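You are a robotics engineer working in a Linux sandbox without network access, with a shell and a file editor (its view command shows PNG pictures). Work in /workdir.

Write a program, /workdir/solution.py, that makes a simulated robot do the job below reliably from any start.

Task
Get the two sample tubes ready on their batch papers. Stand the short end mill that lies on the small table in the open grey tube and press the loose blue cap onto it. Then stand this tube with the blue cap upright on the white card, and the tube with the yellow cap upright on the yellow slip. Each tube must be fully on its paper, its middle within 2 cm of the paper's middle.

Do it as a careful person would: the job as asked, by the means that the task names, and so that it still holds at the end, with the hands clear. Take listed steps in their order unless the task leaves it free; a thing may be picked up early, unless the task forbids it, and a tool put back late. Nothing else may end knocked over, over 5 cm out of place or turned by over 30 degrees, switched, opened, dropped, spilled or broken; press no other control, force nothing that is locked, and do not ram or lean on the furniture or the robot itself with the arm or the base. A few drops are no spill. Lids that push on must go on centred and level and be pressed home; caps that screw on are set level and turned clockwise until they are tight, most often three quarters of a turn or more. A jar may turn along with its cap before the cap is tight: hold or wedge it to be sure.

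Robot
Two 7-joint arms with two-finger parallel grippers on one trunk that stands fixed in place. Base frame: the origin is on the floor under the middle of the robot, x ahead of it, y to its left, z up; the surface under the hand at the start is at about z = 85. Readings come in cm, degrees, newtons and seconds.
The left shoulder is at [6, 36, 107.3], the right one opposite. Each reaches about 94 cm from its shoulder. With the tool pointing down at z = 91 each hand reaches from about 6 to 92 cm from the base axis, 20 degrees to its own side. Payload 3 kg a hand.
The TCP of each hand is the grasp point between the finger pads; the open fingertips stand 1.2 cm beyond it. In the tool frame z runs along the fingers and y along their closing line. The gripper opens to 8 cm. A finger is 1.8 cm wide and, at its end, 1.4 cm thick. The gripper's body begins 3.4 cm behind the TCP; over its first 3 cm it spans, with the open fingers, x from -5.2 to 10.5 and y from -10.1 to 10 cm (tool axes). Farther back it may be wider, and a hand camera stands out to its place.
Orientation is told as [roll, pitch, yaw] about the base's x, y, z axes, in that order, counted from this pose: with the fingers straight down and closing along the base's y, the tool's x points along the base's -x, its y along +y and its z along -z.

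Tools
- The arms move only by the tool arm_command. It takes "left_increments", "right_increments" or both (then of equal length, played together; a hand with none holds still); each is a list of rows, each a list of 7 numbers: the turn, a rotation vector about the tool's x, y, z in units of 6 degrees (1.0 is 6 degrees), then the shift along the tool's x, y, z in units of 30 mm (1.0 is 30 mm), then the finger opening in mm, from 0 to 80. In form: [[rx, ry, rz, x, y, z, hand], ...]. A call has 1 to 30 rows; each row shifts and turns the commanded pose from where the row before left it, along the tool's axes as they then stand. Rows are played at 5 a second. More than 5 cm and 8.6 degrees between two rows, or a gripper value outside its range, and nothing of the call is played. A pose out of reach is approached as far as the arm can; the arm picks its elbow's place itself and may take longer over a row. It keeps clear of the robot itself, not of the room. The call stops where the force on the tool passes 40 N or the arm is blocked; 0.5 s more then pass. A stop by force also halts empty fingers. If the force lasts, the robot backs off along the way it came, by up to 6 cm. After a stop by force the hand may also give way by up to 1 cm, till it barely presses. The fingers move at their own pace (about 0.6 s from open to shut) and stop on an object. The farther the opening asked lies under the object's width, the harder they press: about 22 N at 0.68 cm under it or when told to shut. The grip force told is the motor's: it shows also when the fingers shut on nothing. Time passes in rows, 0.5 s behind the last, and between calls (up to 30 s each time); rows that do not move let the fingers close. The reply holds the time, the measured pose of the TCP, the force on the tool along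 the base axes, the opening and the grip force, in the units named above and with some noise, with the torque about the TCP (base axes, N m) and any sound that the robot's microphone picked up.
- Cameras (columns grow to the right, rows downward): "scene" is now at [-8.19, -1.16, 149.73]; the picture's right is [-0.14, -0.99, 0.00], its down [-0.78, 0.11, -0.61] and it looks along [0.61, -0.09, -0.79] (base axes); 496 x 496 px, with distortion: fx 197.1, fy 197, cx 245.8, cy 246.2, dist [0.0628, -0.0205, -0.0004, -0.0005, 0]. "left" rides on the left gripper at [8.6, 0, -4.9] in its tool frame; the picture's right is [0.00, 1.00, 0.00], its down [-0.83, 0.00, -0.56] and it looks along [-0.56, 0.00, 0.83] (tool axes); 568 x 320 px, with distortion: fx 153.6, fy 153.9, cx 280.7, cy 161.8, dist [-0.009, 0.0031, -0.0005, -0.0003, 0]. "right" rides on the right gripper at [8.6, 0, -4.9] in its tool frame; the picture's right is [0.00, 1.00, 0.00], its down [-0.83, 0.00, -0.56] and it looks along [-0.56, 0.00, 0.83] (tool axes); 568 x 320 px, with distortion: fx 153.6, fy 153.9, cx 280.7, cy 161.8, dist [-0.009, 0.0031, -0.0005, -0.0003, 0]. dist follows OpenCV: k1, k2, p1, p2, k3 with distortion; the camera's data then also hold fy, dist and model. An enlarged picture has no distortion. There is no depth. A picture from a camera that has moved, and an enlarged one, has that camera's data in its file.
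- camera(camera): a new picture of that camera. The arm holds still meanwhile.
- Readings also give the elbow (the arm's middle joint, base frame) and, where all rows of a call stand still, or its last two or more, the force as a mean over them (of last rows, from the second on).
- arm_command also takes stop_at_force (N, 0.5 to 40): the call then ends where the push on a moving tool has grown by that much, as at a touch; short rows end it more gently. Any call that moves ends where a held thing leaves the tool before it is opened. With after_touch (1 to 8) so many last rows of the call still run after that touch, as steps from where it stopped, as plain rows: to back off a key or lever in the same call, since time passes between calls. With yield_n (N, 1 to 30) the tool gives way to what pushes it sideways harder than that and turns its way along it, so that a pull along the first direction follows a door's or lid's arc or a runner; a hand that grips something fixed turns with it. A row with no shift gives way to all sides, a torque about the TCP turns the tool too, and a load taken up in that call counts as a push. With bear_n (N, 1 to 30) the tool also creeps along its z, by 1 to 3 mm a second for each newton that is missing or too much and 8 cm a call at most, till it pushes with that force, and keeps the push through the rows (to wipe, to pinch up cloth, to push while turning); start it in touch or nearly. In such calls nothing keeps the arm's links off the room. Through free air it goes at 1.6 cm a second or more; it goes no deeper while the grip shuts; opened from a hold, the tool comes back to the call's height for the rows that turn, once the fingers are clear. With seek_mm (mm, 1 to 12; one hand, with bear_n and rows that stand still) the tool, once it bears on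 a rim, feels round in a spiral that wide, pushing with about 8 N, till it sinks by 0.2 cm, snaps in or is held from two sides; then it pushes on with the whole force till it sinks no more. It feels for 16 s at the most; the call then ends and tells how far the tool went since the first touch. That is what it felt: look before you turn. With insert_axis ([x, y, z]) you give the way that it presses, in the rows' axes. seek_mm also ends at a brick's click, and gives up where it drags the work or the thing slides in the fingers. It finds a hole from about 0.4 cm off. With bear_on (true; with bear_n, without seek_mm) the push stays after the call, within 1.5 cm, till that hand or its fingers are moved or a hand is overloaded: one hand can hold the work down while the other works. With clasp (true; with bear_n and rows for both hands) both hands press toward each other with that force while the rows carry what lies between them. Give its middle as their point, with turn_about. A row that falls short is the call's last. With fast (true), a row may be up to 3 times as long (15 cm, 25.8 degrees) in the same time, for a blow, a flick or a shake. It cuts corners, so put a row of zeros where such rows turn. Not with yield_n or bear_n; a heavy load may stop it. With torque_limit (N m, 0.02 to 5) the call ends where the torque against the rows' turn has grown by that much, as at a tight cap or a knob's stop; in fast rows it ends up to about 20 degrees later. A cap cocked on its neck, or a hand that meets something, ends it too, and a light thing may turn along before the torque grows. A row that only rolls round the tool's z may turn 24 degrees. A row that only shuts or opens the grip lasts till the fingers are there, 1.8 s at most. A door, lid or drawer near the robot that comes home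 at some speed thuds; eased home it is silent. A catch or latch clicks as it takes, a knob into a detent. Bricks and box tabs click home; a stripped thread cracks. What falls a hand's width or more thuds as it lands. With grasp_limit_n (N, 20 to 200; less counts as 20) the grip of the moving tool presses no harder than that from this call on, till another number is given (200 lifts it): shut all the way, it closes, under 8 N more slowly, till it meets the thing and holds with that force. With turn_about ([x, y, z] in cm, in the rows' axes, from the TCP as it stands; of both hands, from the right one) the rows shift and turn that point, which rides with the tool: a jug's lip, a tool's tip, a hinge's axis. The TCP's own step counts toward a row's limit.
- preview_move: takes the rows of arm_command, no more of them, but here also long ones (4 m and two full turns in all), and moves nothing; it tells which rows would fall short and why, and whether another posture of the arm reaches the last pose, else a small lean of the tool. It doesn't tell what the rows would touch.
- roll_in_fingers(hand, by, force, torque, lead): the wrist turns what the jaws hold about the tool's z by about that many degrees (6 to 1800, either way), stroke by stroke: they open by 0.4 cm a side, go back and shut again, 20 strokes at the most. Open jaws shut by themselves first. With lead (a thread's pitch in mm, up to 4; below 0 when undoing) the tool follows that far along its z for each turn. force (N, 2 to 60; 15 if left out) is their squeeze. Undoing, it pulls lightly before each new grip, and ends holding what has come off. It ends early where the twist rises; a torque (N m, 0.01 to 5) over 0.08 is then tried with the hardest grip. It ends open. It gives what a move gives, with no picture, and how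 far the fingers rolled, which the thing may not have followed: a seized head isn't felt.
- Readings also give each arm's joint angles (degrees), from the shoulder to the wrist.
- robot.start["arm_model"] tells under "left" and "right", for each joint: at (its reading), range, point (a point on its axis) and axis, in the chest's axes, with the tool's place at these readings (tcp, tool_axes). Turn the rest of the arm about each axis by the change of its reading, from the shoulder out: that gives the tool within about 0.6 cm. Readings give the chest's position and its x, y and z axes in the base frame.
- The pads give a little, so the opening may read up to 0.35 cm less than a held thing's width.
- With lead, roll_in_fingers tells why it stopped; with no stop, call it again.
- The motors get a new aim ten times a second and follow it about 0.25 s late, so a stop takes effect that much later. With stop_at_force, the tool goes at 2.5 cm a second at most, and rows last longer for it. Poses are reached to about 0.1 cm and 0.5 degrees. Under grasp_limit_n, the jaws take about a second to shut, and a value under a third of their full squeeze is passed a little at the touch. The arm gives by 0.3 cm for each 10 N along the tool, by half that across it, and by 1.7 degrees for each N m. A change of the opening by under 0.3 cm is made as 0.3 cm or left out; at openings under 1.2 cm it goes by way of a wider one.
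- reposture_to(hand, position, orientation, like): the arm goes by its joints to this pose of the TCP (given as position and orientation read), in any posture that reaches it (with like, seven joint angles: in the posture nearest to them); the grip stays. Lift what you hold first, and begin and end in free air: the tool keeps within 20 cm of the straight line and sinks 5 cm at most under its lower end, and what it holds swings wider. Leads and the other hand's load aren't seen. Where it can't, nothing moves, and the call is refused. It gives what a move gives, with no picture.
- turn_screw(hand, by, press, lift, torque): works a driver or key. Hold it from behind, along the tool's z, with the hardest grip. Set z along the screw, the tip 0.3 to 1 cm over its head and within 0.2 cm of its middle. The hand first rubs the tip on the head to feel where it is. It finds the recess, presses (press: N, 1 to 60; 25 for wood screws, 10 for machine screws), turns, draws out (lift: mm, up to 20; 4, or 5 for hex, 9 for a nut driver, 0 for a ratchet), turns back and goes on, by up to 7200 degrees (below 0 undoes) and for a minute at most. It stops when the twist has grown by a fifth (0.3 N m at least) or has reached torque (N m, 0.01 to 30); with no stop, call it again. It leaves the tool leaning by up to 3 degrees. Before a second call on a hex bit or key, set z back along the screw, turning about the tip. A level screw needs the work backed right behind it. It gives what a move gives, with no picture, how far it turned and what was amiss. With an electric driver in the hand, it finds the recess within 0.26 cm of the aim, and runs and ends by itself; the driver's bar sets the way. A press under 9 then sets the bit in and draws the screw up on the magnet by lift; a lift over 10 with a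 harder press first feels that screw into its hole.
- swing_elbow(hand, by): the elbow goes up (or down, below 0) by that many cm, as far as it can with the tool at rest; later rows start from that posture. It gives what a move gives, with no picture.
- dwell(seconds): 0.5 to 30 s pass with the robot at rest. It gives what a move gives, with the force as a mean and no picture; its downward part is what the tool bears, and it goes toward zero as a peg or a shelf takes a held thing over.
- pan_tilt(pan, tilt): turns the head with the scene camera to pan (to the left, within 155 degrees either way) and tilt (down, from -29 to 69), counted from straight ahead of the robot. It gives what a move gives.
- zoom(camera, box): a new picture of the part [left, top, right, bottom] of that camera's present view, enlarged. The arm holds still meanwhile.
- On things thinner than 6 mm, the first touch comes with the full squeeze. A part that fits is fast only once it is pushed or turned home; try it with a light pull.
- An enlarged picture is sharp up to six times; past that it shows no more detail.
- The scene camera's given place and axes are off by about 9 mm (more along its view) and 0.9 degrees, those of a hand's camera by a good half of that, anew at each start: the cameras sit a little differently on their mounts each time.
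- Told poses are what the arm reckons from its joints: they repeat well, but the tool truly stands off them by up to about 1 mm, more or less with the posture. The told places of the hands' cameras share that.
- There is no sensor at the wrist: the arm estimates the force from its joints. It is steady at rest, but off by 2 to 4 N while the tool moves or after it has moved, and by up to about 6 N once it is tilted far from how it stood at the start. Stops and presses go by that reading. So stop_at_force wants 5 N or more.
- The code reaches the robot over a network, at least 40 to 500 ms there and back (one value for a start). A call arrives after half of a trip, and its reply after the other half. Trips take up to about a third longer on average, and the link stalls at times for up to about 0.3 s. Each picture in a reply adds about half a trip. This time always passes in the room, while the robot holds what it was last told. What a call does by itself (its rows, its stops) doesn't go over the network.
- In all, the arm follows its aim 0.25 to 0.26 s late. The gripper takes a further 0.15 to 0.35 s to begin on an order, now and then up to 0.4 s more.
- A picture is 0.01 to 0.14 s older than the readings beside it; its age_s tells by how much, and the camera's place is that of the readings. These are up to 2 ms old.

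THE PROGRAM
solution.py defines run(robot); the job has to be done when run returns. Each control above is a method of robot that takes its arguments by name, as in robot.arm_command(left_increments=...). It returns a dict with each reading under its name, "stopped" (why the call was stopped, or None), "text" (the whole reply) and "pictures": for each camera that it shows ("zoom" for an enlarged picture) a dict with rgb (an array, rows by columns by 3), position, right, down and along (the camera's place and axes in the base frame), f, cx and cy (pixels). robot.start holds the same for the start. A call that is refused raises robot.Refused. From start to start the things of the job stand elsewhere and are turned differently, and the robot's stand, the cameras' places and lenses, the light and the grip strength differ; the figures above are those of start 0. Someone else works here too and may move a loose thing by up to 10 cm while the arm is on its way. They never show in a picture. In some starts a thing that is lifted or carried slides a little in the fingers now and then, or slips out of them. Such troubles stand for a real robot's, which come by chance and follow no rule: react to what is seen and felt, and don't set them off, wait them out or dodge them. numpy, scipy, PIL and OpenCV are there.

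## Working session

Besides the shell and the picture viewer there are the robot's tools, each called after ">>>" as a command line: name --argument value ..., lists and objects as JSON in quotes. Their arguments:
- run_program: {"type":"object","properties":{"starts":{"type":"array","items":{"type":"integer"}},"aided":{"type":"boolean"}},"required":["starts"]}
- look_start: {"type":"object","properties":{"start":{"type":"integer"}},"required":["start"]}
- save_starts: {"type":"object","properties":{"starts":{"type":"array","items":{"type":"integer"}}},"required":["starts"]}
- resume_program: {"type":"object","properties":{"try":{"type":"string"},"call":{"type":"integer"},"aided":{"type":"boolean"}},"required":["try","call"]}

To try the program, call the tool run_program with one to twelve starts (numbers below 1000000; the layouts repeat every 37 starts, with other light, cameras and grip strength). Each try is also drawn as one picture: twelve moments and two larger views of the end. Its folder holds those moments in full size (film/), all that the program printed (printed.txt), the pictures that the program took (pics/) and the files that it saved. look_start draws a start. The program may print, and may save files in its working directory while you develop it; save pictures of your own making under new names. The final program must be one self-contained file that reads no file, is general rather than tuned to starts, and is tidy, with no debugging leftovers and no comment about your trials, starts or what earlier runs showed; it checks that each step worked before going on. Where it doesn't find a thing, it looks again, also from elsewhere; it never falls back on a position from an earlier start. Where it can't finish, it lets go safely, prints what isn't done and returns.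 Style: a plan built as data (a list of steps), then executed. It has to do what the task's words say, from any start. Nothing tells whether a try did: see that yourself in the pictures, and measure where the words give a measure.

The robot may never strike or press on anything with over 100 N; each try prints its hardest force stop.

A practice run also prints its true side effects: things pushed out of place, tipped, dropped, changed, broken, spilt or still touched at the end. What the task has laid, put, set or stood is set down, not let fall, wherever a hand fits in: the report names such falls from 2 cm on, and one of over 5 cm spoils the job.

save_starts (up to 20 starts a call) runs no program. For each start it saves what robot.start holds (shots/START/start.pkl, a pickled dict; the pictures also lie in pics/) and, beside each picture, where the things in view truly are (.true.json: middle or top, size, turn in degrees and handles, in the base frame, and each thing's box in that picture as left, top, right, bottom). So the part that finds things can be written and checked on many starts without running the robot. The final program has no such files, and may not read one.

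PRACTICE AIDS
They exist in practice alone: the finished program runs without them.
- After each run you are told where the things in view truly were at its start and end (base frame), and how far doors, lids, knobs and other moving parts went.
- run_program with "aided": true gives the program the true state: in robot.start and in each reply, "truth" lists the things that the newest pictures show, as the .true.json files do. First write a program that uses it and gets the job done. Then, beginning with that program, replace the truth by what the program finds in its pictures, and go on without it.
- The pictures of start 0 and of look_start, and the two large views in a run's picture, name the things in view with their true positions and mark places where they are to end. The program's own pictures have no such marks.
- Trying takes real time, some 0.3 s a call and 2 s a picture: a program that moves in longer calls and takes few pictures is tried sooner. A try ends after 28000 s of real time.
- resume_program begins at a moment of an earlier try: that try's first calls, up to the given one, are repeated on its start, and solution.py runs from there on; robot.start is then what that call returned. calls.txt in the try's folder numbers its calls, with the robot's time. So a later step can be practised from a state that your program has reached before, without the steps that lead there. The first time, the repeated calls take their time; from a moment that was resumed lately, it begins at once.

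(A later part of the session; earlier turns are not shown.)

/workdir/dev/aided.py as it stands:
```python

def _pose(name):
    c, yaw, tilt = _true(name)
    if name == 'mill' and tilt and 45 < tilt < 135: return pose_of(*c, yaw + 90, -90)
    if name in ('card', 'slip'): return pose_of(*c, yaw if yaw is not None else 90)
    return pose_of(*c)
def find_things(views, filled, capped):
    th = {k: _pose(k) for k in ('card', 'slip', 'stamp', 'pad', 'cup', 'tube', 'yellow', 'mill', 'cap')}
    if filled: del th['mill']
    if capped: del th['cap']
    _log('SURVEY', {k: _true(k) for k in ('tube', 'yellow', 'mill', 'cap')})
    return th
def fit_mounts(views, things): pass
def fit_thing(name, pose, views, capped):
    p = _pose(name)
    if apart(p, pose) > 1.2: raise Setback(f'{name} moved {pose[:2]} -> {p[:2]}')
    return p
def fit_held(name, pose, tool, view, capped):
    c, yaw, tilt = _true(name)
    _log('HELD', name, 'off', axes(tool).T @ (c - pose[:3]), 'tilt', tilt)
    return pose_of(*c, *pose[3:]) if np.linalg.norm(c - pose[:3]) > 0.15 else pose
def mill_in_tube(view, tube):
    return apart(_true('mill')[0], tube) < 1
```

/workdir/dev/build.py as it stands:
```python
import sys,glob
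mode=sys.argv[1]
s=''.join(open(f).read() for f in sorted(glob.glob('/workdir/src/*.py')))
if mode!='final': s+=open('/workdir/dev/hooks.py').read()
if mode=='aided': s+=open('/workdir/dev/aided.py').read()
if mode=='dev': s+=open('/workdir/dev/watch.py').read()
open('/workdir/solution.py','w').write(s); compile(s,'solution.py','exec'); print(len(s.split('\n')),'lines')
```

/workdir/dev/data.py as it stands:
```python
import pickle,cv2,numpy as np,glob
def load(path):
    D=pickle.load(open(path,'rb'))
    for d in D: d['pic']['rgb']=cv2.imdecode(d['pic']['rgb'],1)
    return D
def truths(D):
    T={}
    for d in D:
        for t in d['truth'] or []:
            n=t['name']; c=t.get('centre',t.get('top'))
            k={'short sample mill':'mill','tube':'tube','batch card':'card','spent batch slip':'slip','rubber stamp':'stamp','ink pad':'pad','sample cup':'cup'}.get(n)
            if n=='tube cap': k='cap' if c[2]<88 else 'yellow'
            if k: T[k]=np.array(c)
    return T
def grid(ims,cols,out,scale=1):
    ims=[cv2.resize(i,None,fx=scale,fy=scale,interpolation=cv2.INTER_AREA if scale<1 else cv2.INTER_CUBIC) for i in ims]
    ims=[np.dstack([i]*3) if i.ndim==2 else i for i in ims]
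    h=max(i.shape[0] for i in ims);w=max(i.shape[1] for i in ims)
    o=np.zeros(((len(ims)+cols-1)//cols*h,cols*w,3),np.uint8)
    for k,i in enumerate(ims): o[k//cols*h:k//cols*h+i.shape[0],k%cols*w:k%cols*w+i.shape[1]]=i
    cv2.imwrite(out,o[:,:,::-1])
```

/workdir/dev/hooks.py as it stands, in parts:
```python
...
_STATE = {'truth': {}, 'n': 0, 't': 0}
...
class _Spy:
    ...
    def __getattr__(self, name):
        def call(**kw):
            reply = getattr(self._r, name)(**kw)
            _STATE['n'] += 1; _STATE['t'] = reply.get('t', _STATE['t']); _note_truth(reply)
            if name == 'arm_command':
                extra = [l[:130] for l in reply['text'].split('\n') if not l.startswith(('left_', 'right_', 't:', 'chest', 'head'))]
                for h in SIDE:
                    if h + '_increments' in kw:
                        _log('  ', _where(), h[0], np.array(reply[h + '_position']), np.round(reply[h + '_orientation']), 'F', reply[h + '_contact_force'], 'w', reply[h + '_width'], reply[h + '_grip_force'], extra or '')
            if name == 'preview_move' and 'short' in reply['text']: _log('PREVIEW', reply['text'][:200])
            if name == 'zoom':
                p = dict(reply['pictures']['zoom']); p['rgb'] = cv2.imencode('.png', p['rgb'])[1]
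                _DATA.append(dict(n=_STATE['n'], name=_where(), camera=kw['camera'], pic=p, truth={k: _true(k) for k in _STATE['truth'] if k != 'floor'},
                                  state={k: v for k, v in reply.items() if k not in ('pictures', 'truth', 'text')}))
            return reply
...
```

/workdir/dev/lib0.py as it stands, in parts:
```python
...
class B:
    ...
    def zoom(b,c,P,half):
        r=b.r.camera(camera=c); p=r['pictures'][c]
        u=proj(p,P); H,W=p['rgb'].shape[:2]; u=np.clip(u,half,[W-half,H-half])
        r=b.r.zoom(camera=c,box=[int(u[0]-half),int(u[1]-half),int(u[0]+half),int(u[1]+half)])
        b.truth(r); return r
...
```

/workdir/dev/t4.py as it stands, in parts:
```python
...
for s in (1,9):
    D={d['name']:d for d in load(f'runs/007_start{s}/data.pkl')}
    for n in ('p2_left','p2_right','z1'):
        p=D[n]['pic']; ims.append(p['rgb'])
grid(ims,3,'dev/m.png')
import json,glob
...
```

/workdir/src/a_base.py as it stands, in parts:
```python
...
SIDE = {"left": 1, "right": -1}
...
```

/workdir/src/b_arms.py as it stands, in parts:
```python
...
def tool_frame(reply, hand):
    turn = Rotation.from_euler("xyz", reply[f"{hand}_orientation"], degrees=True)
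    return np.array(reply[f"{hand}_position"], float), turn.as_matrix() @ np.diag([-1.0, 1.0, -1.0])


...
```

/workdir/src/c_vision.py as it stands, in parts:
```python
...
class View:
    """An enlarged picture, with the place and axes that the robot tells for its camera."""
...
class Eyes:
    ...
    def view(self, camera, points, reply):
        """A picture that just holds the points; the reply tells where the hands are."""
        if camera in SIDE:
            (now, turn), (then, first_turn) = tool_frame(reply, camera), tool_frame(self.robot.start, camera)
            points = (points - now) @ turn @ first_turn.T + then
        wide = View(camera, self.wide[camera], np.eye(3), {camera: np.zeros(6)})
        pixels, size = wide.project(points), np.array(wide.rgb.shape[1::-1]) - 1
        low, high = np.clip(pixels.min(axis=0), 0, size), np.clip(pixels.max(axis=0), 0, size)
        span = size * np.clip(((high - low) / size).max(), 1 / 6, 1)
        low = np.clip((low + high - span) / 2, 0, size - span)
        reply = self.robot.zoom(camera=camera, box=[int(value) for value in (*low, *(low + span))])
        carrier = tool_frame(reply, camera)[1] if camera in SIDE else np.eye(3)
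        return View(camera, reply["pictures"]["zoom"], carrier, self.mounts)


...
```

>>> run_program --starts '[0,4]' --aided true

```text
start 0: the program ran to its end; ended at 6 s after 4 calls; force stops 0; side effects: none; picture: runs/008_start0/film.png
truly, at the start (base frame, cm): short sample mill middle [56.5, 7.0, 85.5], turned 90.0 degrees; tube top [58.2, 11.5, 85.4], turned 72.0 degrees; short tool tube middle [58.2, 11.5, 89.7], turned 72.0 degrees; batch card middle [68.0, -24.0, 85.0], turned 90.0 degrees; short tool tube middle [39.5, 19.4, 89.7], turned 55.0 degrees; spent batch slip middle [66.0, 20.0, 85.0], its own corners [[69.8, 13.7, 85.0], [69.8, 26.3, 85.0], [62.2, 26.3, 85.0], [62.2, 13.6, 85.0]], 100% lying open; tube cap middle [39.5, 19.4, 94.0], turned 55.0 degrees; rubber stamp middle [50.0, -27.0, 88.9], turned 90.0 degrees; tube cap middle [54.0, -14.0, 85.7], turned 90.0 degrees; ink pad middle [33.0, -22.0, 85.8], turned 90.0 degrees; emergency stop middle [64.7, -62.0, 113.0], slid to -0.0 (shut 0.0, open 0.8); sample cup middle [30.0, 0.0, 88.0], turned 90.0 degrees
truly, at the end (base frame, cm): short sample mill middle [56.5, 7.0, 85.5], turned 90.0 degrees; tube top [58.2, 11.5, 85.4], turned 72.0 degrees; short tool tube middle [58.2, 11.5, 89.7], turned 72.0 degrees; batch card middle [68.0, -24.0, 85.0], turned 90.0 degrees; short tool tube middle [39.5, 19.4, 89.7], turned 55.0 degrees; spent batch slip middle [66.0, 20.0, 85.0], its own corners [[69.8, 13.7, 85.0], [69.8, 26.3, 85.0], [62.2, 26.3, 85.0], [62.2, 13.6, 85.0]], 100% lying open; tube cap middle [39.5, 19.4, 94.0], turned 55.0 degrees; rubber stamp middle [50.0, -27.0, 88.9], turned 90.0 degrees; tube cap middle [54.0, -14.0, 85.7],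 turned 90.0 degrees; ink pad middle [33.0, -22.0, 85.8], turned 90.0 degrees
truly, parts that move: emergency stop slides from 0 (shut) to 8 (open) mm: -0 at the start, -0 to -0 on the way, -0 at the end
views(attempt)
  File "solution.py", line 486, in table_views
    views += [self.view(hand, ahead), self.view("scene", half)]
              ~~~~~~~~~^^^^^^^^^^^^^
  File "solution.py", line 475, in view
    return self.eyes.view(camera, points, self.arms.reply)
           ~~~~~~~~~~~~~~^^^^^^^^^^^^^^^^^^^^^^^^^^^^^^^^^
  File "solution.py", line 235, in view
    carrier = tool_frame(reply, camera)[1] if camera in SIDE else np.eye(3)
              ~~~~~~~~~~^^^^^^^^^^^^^^^
  File "solution.py", line 95, in tool_frame
    turn = Rotation.from_euler("xyz", reply[f"{hand}_orientation"], degrees=True)
                                      ~~~~~^^^^^^^^^^^^^^^^^^^^^^^
KeyError: 'left_orientation'

start 4: the program ran to its end; ended at 5 s after 4 calls; force stops 0; side effects: none; picture: runs/008_start4/film.png
truly, at the start (base frame, cm): short sample mill middle [53.5, -7.0, 85.5], turned -90.0 degrees; tube top [35.1, 19.7, 85.4], turned 2.0 degrees; short tool tube middle [35.1, 19.7, 89.7], turned 2.0 degrees; batch card middle [42.0, 24.0, 85.0], turned -90.0 degrees; short tool tube middle [49.7, -30.4, 89.7], turned 153.0 degrees; spent batch slip middle [44.0, -20.0, 85.0], its own corners [[40.2, -13.7, 85.0], [40.2, -26.4, 85.0], [47.8, -26.4, 85.0], [47.8, -13.7, 85.0]], 100% lying open; tube cap middle [49.7, -30.4, 94.0], turned 153.0 degrees; rubber stamp middle [60.0, 27.0, 88.9], turned -90.0 degrees; tube cap middle [56.0, 14.0, 85.7], turned -90.0 degrees; ink pad middle [77.0, 22.0, 85.8], turned -90.0 degrees; emergency stop middle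 [45.3, 62.0, 113.0], slid to -0.0 (shut 0.0, open 0.8); sample cup middle [80.0, 0.0, 88.0], turned -90.0 degrees; park key middle [47.7, 66.0, 105.0], slid to -0.0 (shut 0.0, open 0.4)
truly, at the end (base frame, cm): short sample mill middle [53.5, -7.0, 85.5], turned -90.0 degrees; tube top [35.1, 19.7, 85.4], turned 2.0 degrees; short tool tube middle [35.1, 19.7, 89.7], turned 2.0 degrees; batch card middle [42.0, 24.0, 85.0], turned -90.0 degrees; short tool tube middle [49.7, -30.4, 89.7], turned 153.0 degrees; spent batch slip middle [44.0, -20.0, 85.0], its own corners [[40.2, -13.7, 85.0], [40.2, -26.4, 85.0], [47.8, -26.4, 85.0], [47.8, -13.7, 85.0]], 100% lying open; tube cap middle [49.7, -30.4, 94.0], turned 153.0 degrees; rubber stamp middle [60.0, 27.0, 88.9], turned -90.0 degrees; tube cap middle [56.0, 14.0, 85.7], turned -90.0 degrees; emergency stop middle [45.3, 62.0, 113.0], slid to -0.0 (shut 0.0, open 0.8); ink pad middle [77.0, 22.0, 85.8], turned -90.0 degrees; park key middle [47.7, 66.0, 105.0], slid to -0.0 (shut 0.0, open 0.4)
truly, parts that move: emergency stop slides from 0 (shut) to 8 (open) mm: -0 at the start, -0 to -0 on the way, -0 at the end; park key slides from 0 (shut) to 4 (open) mm: -0 at the start, -0 to -0 on the way, -0 at the end
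views(attempt)
  File "solution.py", line 486, in table_views
    views += [self.view(hand, ahead), self.view("scene", half)]
              ~~~~~~~~~^^^^^^^^^^^^^
  File "solution.py", line 475, in view
    return self.eyes.view(camera, points, self.arms.reply)
           ~~~~~~~~~~~~~~^^^^^^^^^^^^^^^^^^^^^^^^^^^^^^^^^
  File "solution.py", line 235, in view
    carrier = tool_frame(reply, camera)[1] if camera in SIDE else np.eye(3)
              ~~~~~~~~~~^^^^^^^^^^^^^^^
  File "solution.py", line 95, in tool_frame
    turn = Rotation.from_euler("xyz", reply[f"{hand}_orientation"], degrees=True)
                                      ~~~~~^^^^^^^^^^^^^^^^^^^^^^^
KeyError: 'left_orientation'
```

```bash
cd /workdir; python3 - <<'E'
import re
s=open('src/c_vision.py').read()
s=s.replace('''        reply = self.robot.zoom(camera=camera, box=[int(value) for value in (*low, *(low + span))])
        carrier = tool_frame(reply, camera)[1] if camera in SIDE else np.eye(3)
        return View(camera, reply["pictures"]["zoom"], carrier, self.mounts)''','''        box = [int(value) for value in (*low, *(low + span))]
        return View(camera, self.robot.zoom(camera=camera, box=box)["pictures"]["zoom"], turn, self.mounts)''')
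s=s.replace('''        if camera in SIDE:
            (now, turn)''','''        turn = np.eye(3)
        if camera in SIDE:
            (now, turn)''')
open('src/c_vision.py','w').write(s)
s=open('dev/hooks.py').read()
s=s.replace("state={k: v for k, v in reply.items() if k not in ('pictures', 'truth', 'text')}","state=_STATE['last']")
s=s.replace("            if name == 'arm_command':\n","            if name == 'arm_command':\n                _STATE['last'] = {k: v for k, v in reply.items() if k not in ('pictures', 'truth', 'text')}\n")
open('dev/hooks.py','w').write(s)
E
python3 dev/build.py aided
```

```text
811 lines
```

>>> run_program --starts '[0,4]' --aided true

```text
start 0: the program ran to its end; ended at 312 s after 183 calls; force stops 0; side effects: none; picture: runs/009_start0/film.png
truly, at the start (base frame, cm): short sample mill middle [56.5, 7.0, 85.5], turned 90.0 degrees; tube top [58.2, 11.5, 85.4], turned 72.0 degrees; short tool tube middle [58.2, 11.5, 89.7], turned 72.0 degrees; batch card middle [68.0, -24.0, 85.0], turned 90.0 degrees; short tool tube middle [39.5, 19.4, 89.7], turned 55.0 degrees; spent batch slip middle [66.0, 20.0, 85.0], its own corners [[69.8, 13.7, 85.0], [69.8, 26.3, 85.0], [62.2, 26.3, 85.0], [62.2, 13.6, 85.0]], 100% lying open; tube cap middle [39.5, 19.4, 94.0], turned 55.0 degrees; rubber stamp middle [50.0, -27.0, 88.9], turned 90.0 degrees; tube cap middle [54.0, -14.0, 85.7], turned 90.0 degrees; ink pad middle [33.0, -22.0, 85.8], turned 90.0 degrees; emergency stop middle [64.7, -62.0, 113.0], slid to -0.0 (shut 0.0, open 0.8); sample cup middle [30.0, 0.0, 88.0], turned 90.0 degrees
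truly, at the end (base frame, cm): short sample mill middle [68.2, -23.9, 89.9], turned 5.0 degrees; tube top [68.1, -24.0, 85.4], turned 71.0 degrees; short tool tube middle [68.1, -24.0, 89.7], turned 71.0 degrees; batch card middle [68.0, -24.0, 85.0], turned 90.0 degrees; short tool tube middle [66.2, 20.0, 89.7], turned 56.0 degrees; spent batch slip middle [66.0, 20.0, 85.0], its own corners [[69.8, 13.7, 85.0], [69.8, 26.4, 85.0], [62.2, 26.4, 85.0], [62.2, 13.7, 85.0]], 100% lying open; tube cap middle [66.2, 20.0, 94.0], turned 56.0 degrees; tube cap middle [68.1, -24.0, 94.1], turned 120.0 degrees; rubber stamp middle [50.0, -27.0, 88.9], turned 90.0 degrees; ink pad middle [33.0, -22.0, 85.8], turned 90.0 degrees
truly, parts that move: emergency stop slides from 0 (shut) to 8 (open) mm: -0 at the start, -0 to -0 on the way, -0 at the end
setback: stopped in row 4 (left hand): the held thing left the tool; the commanded pose is now the measured one
setback: stopped in row 5 (left hand): the held thing left the tool; the commanded pose is now the measured one
all steps done

start 4: the program ran to its end; ended at 230 s after 248 calls; force stops 0; side effects: none; picture: runs/009_start4/film.png
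truly, at the start (base frame, cm): short sample mill middle [53.5, -7.0, 85.5], turned -90.0 degrees; tube top [35.1, 19.7, 85.4], turned 2.0 degrees; short tool tube middle [35.1, 19.7, 89.7], turned 2.0 degrees; batch card middle [42.0, 24.0, 85.0], turned -90.0 degrees; short tool tube middle [49.7, -30.4, 89.7], turned 153.0 degrees; spent batch slip middle [44.0, -20.0, 85.0], its own corners [[40.2, -13.7, 85.0], [40.2, -26.4, 85.0], [47.8, -26.4, 85.0], [47.8, -13.7, 85.0]], 100% lying open; tube cap middle [49.7, -30.4, 94.0], turned 153.0 degrees; rubber stamp middle [60.0, 27.0, 88.9], turned -90.0 degrees; tube cap middle [56.0, 14.0, 85.7], turned -90.0 degrees; ink pad middle [77.0, 22.0, 85.8], turned -90.0 degrees; emergency stop middle [45.3, 62.0, 113.0], slid to -0.0 (shut 0.0, open 0.8); sample cup middle [80.0, 0.0, 88.0], turned -90.0 degrees; park key middle [47.7, 66.0, 105.0], slid to -0.0 (shut 0.0, open 0.4)
truly, at the end (base frame, cm): short sample mill middle [35.1, 19.8, 89.8], turned -167.0 degrees; tube top [35.2, 19.8, 85.4], turned 2.0 degrees; short tool tube middle [35.2, 19.8, 89.7], turned 2.0 degrees; batch card middle [42.0, 24.0, 85.0], turned -90.0 degrees; short tool tube middle [49.7, -30.4, 89.7], turned 153.0 degrees; spent batch slip middle [44.0, -20.0, 85.0], its own corners [[40.2, -13.7, 85.0], [40.2, -26.4, 85.0], [47.8, -26.4, 85.0], [47.8, -13.7, 85.0]], 100% lying open; tube cap middle [49.7, -30.4, 94.0], turned 153.0 degrees; rubber stamp middle [60.0, 27.0, 88.9], turned -90.0 degrees; tube cap middle [35.2, 19.8, 94.0], turned -75.0 degrees; emergency stop middle [45.3, 62.0, 113.0], slid to -0.0 (shut 0.0, open 0.8); ink pad middle [77.0, 22.0, 85.8], turned -90.0 degrees; park key middle [47.7, 66.0, 105.0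], slid to -0.0 (shut 0.0, open 0.4); clamp switch middle [47.4, 66.5, 95.0], turned to 0.0 degrees (shut 0.0, open 60.0)
truly, parts that move: emergency stop slides from 0 (shut) to 8 (open) mm: -0 at the start, -0 to -0 on the way, -0 at the end; park key slides from 0 (shut) to 4 (open) mm: -0 at the start, -0 to -0 on the way, -0 at the end; clamp switch turns from 0 (shut) to 60 (open) degrees: 0 at the start, 0 to 0 on the way, 0 at the end
setback: no arm can reach
setback: no arm can reach
setback: no arm can reach
setback: no arm can reach
setback: no arm can reach
setback: no arm can reach
not done: stand the blue-capped tube on the white card; stand the yellow-capped tube on the yellow slip
```

```bash
cd /workdir; grep -v "table_views\|calibrate\|choose\|withdraw" runs/009_start0/log.txt | cut -c1-230 | sed 's/array//g' | head -90; grep "PREVIEW" runs/009_start4/log.txt | head -4
```

```text
[  7    5.5] SURVEY {'tube': (([58.2, 11.5, 89.7]), 72.0, 0), 'yellow': (([39.5, 19.4, 89.7]), 55.0, 0), 'mill': (([56.5,  7. , 85.5]), 90.0, 90), 'cap': (([ 54. , -14. ,  85.7]), 90.0, 0)}
[ 16   19.9] SURVEY {'tube': (([58.2, 11.5, 89.7]), 72.0, 0), 'yellow': (([39.5, 19.4, 89.7]), 55.0, 0), 'mill': (([56.5,  7. , 85.5]), 90.0, 90), 'cap': (([ 54. , -14. ,  85.7]), 90.0, 0)}
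[ 19   28.2]    fill/make_room/carry/take:tube r [58.14 11.51 98.81] [ 0.  0. 60.] F [1.4, 0.7, -1.0] w 8.0 0.1 ["right joints allow a turn about the tool's z of: [150.0, -210.0]"]
[ 21   30.0]    fill/make_room/carry/take:tube r [58.13 11.5  98.81] [ 0.  0. 60.] F [1.3, 0.6, -0.9] w 5.0 0.1 ["right joints allow a turn about the tool's z of: [150.0, -210.0]"]
[ 22   33.4]    fill/make_room/carry/take:tube r [58.15 11.53 93.23] [ 0.  0. 60.] F [0.6, 2.0, 0.3] w 5.0 0.0 ["right joints allow a turn about the tool's z of: [150.0, -210.0]"]
[ 24   35.2]    fill/make_room/carry/take:tube r [58.17 11.52 92.28] [ 0.  0. 60.] F [0.1, 2.0, -0.5] w 5.0 0.1 ["right joints allow a turn about the tool's z of: [150.0, -210.0]"]
[ 25   37.0]    fill/make_room/carry/take:tube r [58.16 11.52 92.28] [ 0.  0. 60.] F [0.1, 2.0, -0.4] w 2.77 22.0 ["right joints allow a turn about the tool's z of: [150.0, -210.0]"]
[ 26   38.5]    fill/make_room/carry/take:tube r [58.15 11.54 94.75] [ 0.  0. 60.] F [1.0, 2.0, -0.3] w 2.77 21.9 ["right joints allow a turn about the tool's z of: [150.0, -210.0]"]
[ 27   38.5] HELD tube off [ 0.06  0.02 -0.1 ] tilt 0
[ 28   41.8]    fill/make_room/carry:tube r [64.94 -6.   94.79] [ 0.  0. 60.] F [-0.6, 1.2, 0.3] w 2.77 22.7 ["right joints allow a turn about the tool's z of: [180.0, -200.0]"]
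[ 29   41.8] HELD tube off [-0.03 -0.05 -0.06] tilt 0
[ 30   43.5]    fill/make_room/carry:tube r [64.93 -6.   93.28] [ 0.  0. 60.] F [0.3, 0.3, 1.3] w 2.77 21.6 ["right joints allow a turn about the tool's z of: [180.0, -200.0]"]
[ 31   45.8]    fill/make_room/carry:tube r [64.95 -6.   92.28] [ 0.  0. 60.] F [-0.3, 0.3, 1.0] w 2.77 22.3 ["right joints allow a turn about the tool's z of: [180.0, -200.0]", "stopped in row 8 (right hand): the force on the too
[ 32   47.6]    fill/make_room/carry/let_go r [64.94 -6.   92.27] [ 0.  0. 60.] F [-0.4, 0.3, 0.8] w 4.97 0.0 ["right joints allow a turn about the tool's z of: [180.0, -200.0]"]
[ 38   53.8] SURVEY {'tube': (([65. , -6. , 89.7]), 71.0, 0), 'yellow': (([39.5, 19.4, 89.7]), 55.0, 0), 'mill': (([56.5,  7. , 85.5]), 90.0, 90), 'cap': (([ 54. , -14. ,  85.7]), 90.0, 0)}
[ 41   63.7]    fill/take:mill l [60.42  7.   99.02] [   0.    0. -180.] F [2.3, 0.6, -0.2] w 8.0 0.0 ["left joints allow a turn about the tool's z of: [50.0, -310.0]"]
[ 43   65.7]    fill/take:mill l [60.42  7.01 99.02] [   0.    0. -180.] F [2.3, 0.6, -0.2] w 2.95 0.0 ["left joints allow a turn about the tool's z of: [50.0, -310.0]"]
[ 44   71.4]    fill/take:mill l [60.42  6.97 87.5 ] [   0.    0. -180.] F [2.1, 0.1, 0.0] w 2.95 0.1 ["left joints allow a turn about the tool's z of: [90.0, -310.0]"]
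[ 46   73.2]    fill/take:mill l [60.43  6.99 86.49] [   0.    0. -180.] F [1.8, -0.6, 0.9] w 2.95 0.1 ["left joints allow a turn about the tool's z of: [90.0, -310.0]"]
[ 47   75.0]    fill/take:mill l [60.42  6.99 86.49] [   0.   -0. -180.] F [1.8, -0.5, 0.9] w 0.9 21.3 ["left joints allow a turn about the tool's z of: [90.0, -310.0]"]
[ 48   76.8]    fill/take:mill l [60.43  6.99 89.06] [   0.    0. -180.] F [2.0, -1.2, 0.3] w 0.0 16.9 ["left joints allow a turn about the tool's z of: [50.0, -310.0]", 'stopped in row 4 (left hand): the held thing left the tool;
[ 48   76.8] PRINT setback: stopped in row 4 (left hand): the held thing left the tool; the commanded pose is now the measured one
[ 49   78.6]    stand_back/let_go l [60.43  6.99 89.05] [   0.    0. -180.] F [1.9, -1.2, 0.3] w 2.2 0.0 ["left joints allow a turn about the tool's z of: [50.0, -310.0]"]
[ 55   85.1] SURVEY {'tube': (([65. , -6. , 89.7]), 71.0, 0), 'yellow': (([39.5, 19.4, 89.7]), 55.0, 0), 'mill': (([55.6,  7.7, 85.5]), 99.0, 90), 'cap': (([ 54. , -14. ,  85.7]), 90.0, 0)}
[ 58   94.7]    fill/take:mill l [59.54  8.35 98.87] [  -0.    0. -171.] F [-1.4, -1.1, 1.0] w 7.97 0.1 ["left joints allow a turn about the tool's z of: [60.0, -300.0]"]
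[ 60   96.6]    fill/take:mill l [59.54  8.35 98.88] [  -0.    0. -171.] F [-1.3, -1.1, 1.0] w 3.0 0.1 ["left joints allow a turn about the tool's z of: [60.0, -300.0]"]
[ 61  102.3]    fill/take:mill l [59.51  8.34 87.37] [  -0.    0. -171.] F [1.2, 2.1, 1.2] w 3.0 0.2 ["left joints allow a turn about the tool's z of: [100.0, -300.0]"]
[ 63  104.1]    fill/take:mill l [59.48  8.32 86.36] [  -0.    0. -171.] F [1.7, 0.4, 1.4] w 3.0 0.0 ["left joints allow a turn about the tool's z of: [100.0, -300.0]"]
[ 64  105.9]    fill/take:mill l [59.47  8.32 86.35] [  -0.   -0. -171.] F [1.7, 0.5, 1.4] w 0.9 22.3 ["left joints allow a turn about the tool's z of: [100.0, -300.0]"]
[ 65  107.5]    fill/take:mill l [59.48  8.34 88.88] [  -0.    0. -171.] F [0.5, 0.3, 1.0] w 0.9 22.0 ["left joints allow a turn about the tool's z of: [60.0, -300.0]"]
[ 66  107.5] HELD mill off [ 0.03 -0.07  0.03] tilt 90
[ 67  109.5]    fill l [59.52  8.34 99.21] [  -0.    0. -171.] F [2.5, 0.9, -0.7] w 0.0 17.2 ["left joints allow a turn about the tool's z of: [60.0, -300.0]", 'stopped in row 5 (left hand): the held thing left the tool; the comma
[ 67  109.5] PRINT setback: stopped in row 5 (left hand): the held thing left the tool; the commanded pose is now the measured one
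[ 68  111.3]    stand_back/let_go l [59.54  8.34 99.19] [  -0.    0. -171.] F [1.3, 0.2, -0.1] w 2.2 0.1 ["left joints allow a turn about the tool's z of: [60.0, -300.0]"]
[ 74  116.6] SURVEY {'tube': (([65. , -6. , 89.7]), 71.0, 0), 'yellow': (([39.5, 19.4, 89.7]), 55.0, 0), 'mill': (([53.4,  7.3, 85.5]), 99.0, 90), 'cap': (([ 54. , -14. ,  85.7]), 90.0, 0)}
[ 77  126.2]    fill/take:mill l [57.31  7.9  98.88] [  -0.   -0. -171.] F [0.0, -1.1, -0.3] w 7.97 0.0 ["left joints allow a turn about the tool's z of: [60.0, -300.0]"]
[ 79  128.0]    fill/take:mill l [57.31  7.9  98.9 ] [  -0.   -0. -171.] F [0.0, -1.0, -0.3] w 3.05 0.1 ["left joints allow a turn about the tool's z of: [60.0, -300.0]"]
[ 80  133.8]    fill/take:mill l [57.31  7.91 87.33] [  -0.   -0. -171.] F [1.8, 0.4, 1.8] w 3.05 0.0 ["left joints allow a turn about the tool's z of: [60.0, -300.0]"]
[ 82  135.6]    fill/take:mill l [57.26  7.93 86.36] [  -0.   -0. -171.] F [0.8, -0.5, -0.5] w 3.05 0.1 ["left joints allow a turn about the tool's z of: [100.0, -300.0]"]
[ 83  137.5]    fill/take:mill l [57.26  7.92 86.38] [  -0.   -0. -171.] F [0.8, -0.4, -0.5] w 0.9 22.3 ["left joints allow a turn about the tool's z of: [100.0, -300.0]"]
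[ 84  139.1]    fill/take:mill l [57.28  7.92 88.81] [  -0.   -0. -171.] F [1.9, 0.0, -0.4] w 0.9 21.8 ["left joints allow a turn about the tool's z of: [60.0, -300.0]"]
[ 85  139.1] HELD mill off [ 0.02 -0.01  0.07] tilt 90
[ 86  146.2]    fill l [ 62.61  -0.92 104.41] [  0.   0. -22.] F [1.6, 2.1, 0.0] w 0.9 22.1 ["left joints allow a turn about the tool's z of: [210.0, -140.0]"]
[ 87  149.4]    fill l [ 65.    -5.21 104.46] [ 0.  0. 50.] F [0.1, -2.1, -0.8] w 0.9 21.9 ["left joints allow a turn about the tool's z of: [290.0, -60.0]"]
[ 89  154.1]    fill l [ 65.04  -5.11 104.49] [-7. 90. 83.] F [4.8, 0.8, -2.4] w 0.9 22.1 ["left joints allow a turn about the tool's z of: [280.0, -70.0]"]
[ 90  154.1] HELD mill off [-0.04 -0.06 -0.04] tilt 0
[ 92  156.1]    fill l [ 65.04  -5.14 103.57] [-3. 90. 87.] F [2.9, -0.9, -1.4] w 0.9 21.7 ["left joints allow a turn about the tool's z of: [280.0, -70.0]"]
[ 93  160.4]    fill l [65.07 -5.11 95.44] [-5. 90. 85.] F [2.4, -1.0, -1.7] w 0.9 21.8 ["left joints allow a turn about the tool's z of: [270.0, -80.0]"]
[ 94  162.0]    fill/let_go l [65.07 -5.12 95.45] [-5. 90. 85.] F [2.4, -1.1, -0.8] w 3.0 0.0 ["left joints allow a turn about the tool's z of: [270.0, -80.0]"]
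[102  173.9] SURVEY {'tube': (([65. , -6. , 89.7]), 71.0, 0), 'yellow': (([39.5, 19.4, 89.7]), 55.0, 0), 'mill': (([65.1, -5.9, 89.8]), 5.0, 0), 'cap': (([ 54. , -14. ,  85.7]), 90.0, 0)}
[105  185.7]    close_tube/take/examine_from_two_sides:cap r [ 54.13 -14.04  98.84] [  0.  -0. -60.] F [0.3, 0.6, -1.4] w 7.97 0.1 ["right joints allow a turn about the tool's z of: [30.0, -290.0]"]
[107  189.9]    close_tube/take/examine_from_two_sides:cap r [ 54.14 -13.99  98.88] [ 0.  0. 30.] F [0.8, -0.2, 1.4] w 7.97 0.0 ["right joints allow a turn about the tool's z of: [120.0, -200.0]"]
[109  191.7]    close_tube/take:cap r [ 54.16 -14.02  98.9 ] [ 0.  0. 30.] F [0.7, -0.2, 1.4] w 4.97 0.0 ["right joints allow a turn about the tool's z of: [120.0, -200.0]"]
[110  197.4]    close_tube/take:cap r [ 54.13 -14.02  87.37] [ 0.  0. 30.] F [0.3, 1.7, 0.6] w 4.97 0.1 ["right joints allow a turn about the tool's z of: [130.0, -240.0]"]
[112  199.2]    close_tube/take:cap r [ 54.14 -14.01  86.39] [ 0.  0. 30.] F [1.3, 2.0, 0.2] w 4.97 0.1 ["right joints allow a turn about the tool's z of: [130.0, -240.0]"]
[113  201.1]    close_tube/take:cap r [ 54.14 -14.01  86.38] [ 0.  0. 30.] F [1.3, 2.1, 0.2] w 3.17 22.7 ["right joints allow a turn about the tool's z of: [130.0, -240.0]"]
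[114  202.7]    close_tube/take:cap r [ 54.12 -14.03  88.91] [ 0.  0. 30.] F [0.1, 1.1, -1.6] w 3.17 22.4 ["right joints allow a turn about the tool's z of: [130.0, -240.0]"]
[115  202.7] HELD cap off [ 0.14 -0.   -0.04] tilt 0
[116  206.6]    close_tube r [ 65.12  -6.08 104.52] [ 0. -0. 60.] F [1.7, 0.2, 0.2] w 3.17 22.2 ["right joints allow a turn about the tool's z of: [150.0, -200.0]"]
[117  210.8]    close_tube/examine_from_two_sides:tube r [65.17 -6.09 99.17] [  0.   0. -30.] F [0.3, 1.2, 0.1] w 3.17 22.1 ["right joints allow a turn about the tool's z of: [70.0, -290.0]"]
[119  215.0]    close_tube/examine_from_two_sides:tube r [65.14 -6.09 99.17] [-0.  0. 60.] F [-0.8, 0.8, -0.3] w 3.17 21.8 ["right joints allow a turn about the tool's z of: [160.0, -200.0]"]
[121  215.0] HELD cap off [ 0.11 -0.02  0.02] tilt 0
[122  217.4]    close_tube r [65.17 -6.1  96.48] [-0.  0. 60.] F [-0.1, 2.1, 0.4] w 3.17 21.8 ["right joints allow a turn about the tool's z of: [160.0, -200.0]"]
[124  219.1]    close_tube r [65.16 -6.09 96.18] [-0.  0. 60.] F [-0.2, 2.5, 0.1] w 3.17 21.9 ["right joints allow a turn about the tool's z of: [160.0, -200.0]"]
[125  221.5]    close_tube r [65.17 -6.08 95.73] [-0.  0. 60.] F [-0.1, 1.8, 0.1] w 3.17 21.8 ["right joints allow a turn about the tool's z of: [160.0, -200.0]", "stopped in row 8 (right hand): the force on the tool changed by as
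[126  222.6]    close_tube r [64.93 -6.08 96.16] [ 0. -0. 60.] F [1.0, 2.5, 0.0] w 3.17 21.9 ["right joints allow a turn about the tool's z of: [160.0, -200.0]"]
[127  225.2]    close_tube r [65.   -6.04 95.63] [ 0. -0. 60.] F [0.1, 3.1, -0.5] w 3.17 21.6 ["right joints allow a turn about the tool's z of: [160.0, -200.0]", "stopped in row 9 (right hand): the force on the tool changed by as
[128  226.6]    close_tube r [65.   -5.94 96.13] [-0. -0. 60.] F [-0.3, 2.0, -0.4] w 3.17 22.5 ["right joints allow a turn about the tool's z of: [160.0, -200.0]"]
[129  229.6]    close_tube r [64.99 -5.94 95.05] [-0. -0. 60.] F [0.1, 2.2, 0.9] w 3.17 22.1 ["right joints allow a turn about the tool's z of: [160.0, -200.0]"]
[130  232.7]    close_tube r [65.13 -5.85 94.4 ] [ 0. -0. 60.] F [-1.5, 1.3, 15.4] w 3.17 21.6 ["right joints allow a turn about the tool's z of: [160.0, -200.0]", 'heard: snap']
[131  234.9]    close_tube/let_go r [65.13 -5.87 94.41] [ 0. -0. 60.] F [0.5, 1.1, 0.6] w 4.97 0.1 ["right joints allow a turn about the tool's z of: [160.0, -200.0]"]
[137  240.8] SURVEY {'tube': (([65.7, -6.3, 89.7]), 72.0, 0), 'yellow': (([39.5, 19.4, 89.7]), 55.0, 0), 'mill': (([65.8, -6.2, 89.8]), 5.0, 0), 'cap': (([65.7, -6.3, 94. ]), 120.0, 0)}
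[140  249.6]    deliver/carry/take:tube r [65.7  -6.34 98.94] [-0.  0. 45.] F [1.3, 1.2, -0.1] w 7.97 0.1 ["right joints allow a turn about the tool's z of: [140.0, -220.0]"]
[142  251.3]    deliver/carry/take:tube r [65.69 -6.35 98.97] [-0.  0. 45.] F [1.2, 1.3, -0.1] w 4.97 0.0 ["right joints allow a turn about the tool's z of: [140.0, -220.0]"]
[143  254.7]    deliver/carry/take:tube r [65.63 -6.35 93.44] [-0.  0. 45.] F [1.6, 1.6, -0.2] w 4.97 0.0 ["right joints allow a turn about the tool's z of: [140.0, -220.0]"]
[145  256.4]    deliver/carry/take:tube r [65.65 -6.34 92.4 ] [-0.  0. 45.] F [1.1, 1.7, 0.7] w 4.97 0.1 ["right joints allow a turn about the tool's z of: [160.0, -220.0]"]
[146  258.2]    deliver/carry/take:tube r [65.65 -6.34 92.43] [-0.  0. 45.] F [1.1, 1.6, 0.7] w 2.7 21.7 ["right joints allow a turn about the tool's z of: [160.0, -220.0]"]
[147  259.8]    deliver/carry/take:tube r [65.6  -6.39 94.87] [-0.  0. 45.] F [1.4, 1.3, -1.7] w 2.7 21.9 ["right joints allow a turn about the tool's z of: [140.0, -220.0]"]
[148  259.8] HELD tube off [-0.08  0.06  0.02] tilt 0
[149  262.7]    deliver/carry:tube r [ 68.   -24.04  94.93] [-0.  0. 45.] F [0.3, 1.1, -1.0] w 2.7 21.5 ["right joints allow a turn about the tool's z of: [160.0, -210.0]"]
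[150  262.7] HELD tube off [-0.11 -0.04  0.08] tilt 0
[152  264.8]    deliver/carry:tube r [ 68.02 -24.03  93.47] [-0.  0. 45.] F [1.1, 1.8, -0.4] w 2.7 22.1 ["right joints allow a turn about the tool's z of: [160.0, -210.0]"]
[153  267.2]    deliver/carry:tube r [ 68.08 -24.02  92.46] [-0.  0. 45.] F [0.4, 1.9, -0.2] w 2.7 22.0 ["right joints allow a turn about the tool's z of: [160.0, -210.0]", "stopped in row 8 (right hand): the force on the tool cha
[154  268.8]    deliver/carry/let_go r [ 68.08 -24.01  92.46] [-0.  0. 45.] F [0.3, 2.1, -0.1] w 5.0 0.1 ["right joints allow a turn about the tool's z of: [160.0, -210.0]"]
[160  275.0] SURVEY {'tube': (([ 68.1, -24. ,  89.7]), 71.0, 0), 'yellow': (([39.5, 19.4, 89.7]), 55.0, 0), 'mill': (([ 68.2, -23.9,  89.9]), 5.0, 0), 'cap': (([ 68.1, -24. ,  94.1]), 120.0, 0)}
[163  283.4]    deliver/carry/take:yellow l [39.44 19.33 99.  ] [ -0.   0. -45.] F [3.3, 0.3, 1.1] w 8.0 0.2 ["left joints allow a turn about the tool's z of: [240.0, -130.0]"]
[165  285.1]    deliver/carry/take:yellow l [39.55 19.32 99.  ] [ -0.   0. -45.] F [2.9, -0.1, 1.0] w 5.0 0.0 ["left joints allow a turn about the tool's z of: [240.0, -130.0]"]
[166  288.5]    deliver/carry/take:yellow l [39.45 19.34 93.42] [ -0.   0. -45.] F [1.0, 0.4, 2.0] w 5.0 0.0 ["left joints allow a turn about the tool's z of: [240.0, -130.0]"]
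[168  290.3]    deliver/carry/take:yellow l [39.5  19.27 92.46] [ -0.   0. -45.] F [1.9, 0.0, 1.5] w 5.0 0.1 ["left joints allow a turn about the tool's z of: [240.0, -130.0]"]
[169  292.6]    deliver/carry/take:yellow l [39.5  19.26 92.47] [ -0.   0. -45.] F [2.0, 0.0, 1.5] w 2.73 21.5 ["left joints allow a turn about the tool's z of: [240.0, -130.0]"]
[ 76  119.0] PREVIEW right hand would fall short: row 5, 6 (row 5: the arm would meet the other arm; short by 6.0 cm and 0.0 degrees; another posture of the arm reaches the last pose)
[ 78  119.9] PREVIEW right hand would fall short: row 5, 6 (row 5: the arm would meet the other arm; short by 6.0 cm and 0.0 degrees; another posture of the arm reaches the last pose)
[ 80  120.9] PREVIEW right hand would fall short: row 5, 6 (row 5: the arm would meet the other arm; short by 6.0 cm and 0.0 degrees; another posture of the arm reaches the last pose)
[ 82  121.9] PREVIEW right hand would fall short: row 5, 6 (row 5: the arm would meet the other arm; short by 6.0 cm and 0.0 degrees; another posture of the arm reaches the last pose)
```

```bash
cd /workdir; cat > dev/show.py <<'E'
import sys; sys.path.insert(0,'dev')
from data import *
D=load(sys.argv[1]+'/data.pkl'); pat=sys.argv[2].split(','); cols=int(sys.argv[3]); sc=float(sys.argv[4])
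ims=[]
for d in D:
    if any((p.isdigit() and int(p)==d['n']) or (not p.isdigit() and p in d['name']) for p in pat):
        im=d['pic']['rgb'].copy()
        if im.shape[0]>320: im=cv2.resize(im,(320,320),interpolation=cv2.INTER_AREA)
        cv2.putText(im,f"{d['n']} {d['name'][-34:]}",(3,14),0,0.5,(255,255,0),1); ims.append(im)
grid(ims,cols,'dev/m.png',sc)
E
python3 dev/show.py runs/009_start0 3,4,5,6,9,12,15,20,23,27,29,42,45,66,88,90,91,95,106,111,115,118,120,121,123,141,148,151,164,167 5 0.65
```

```text
(no output)
```

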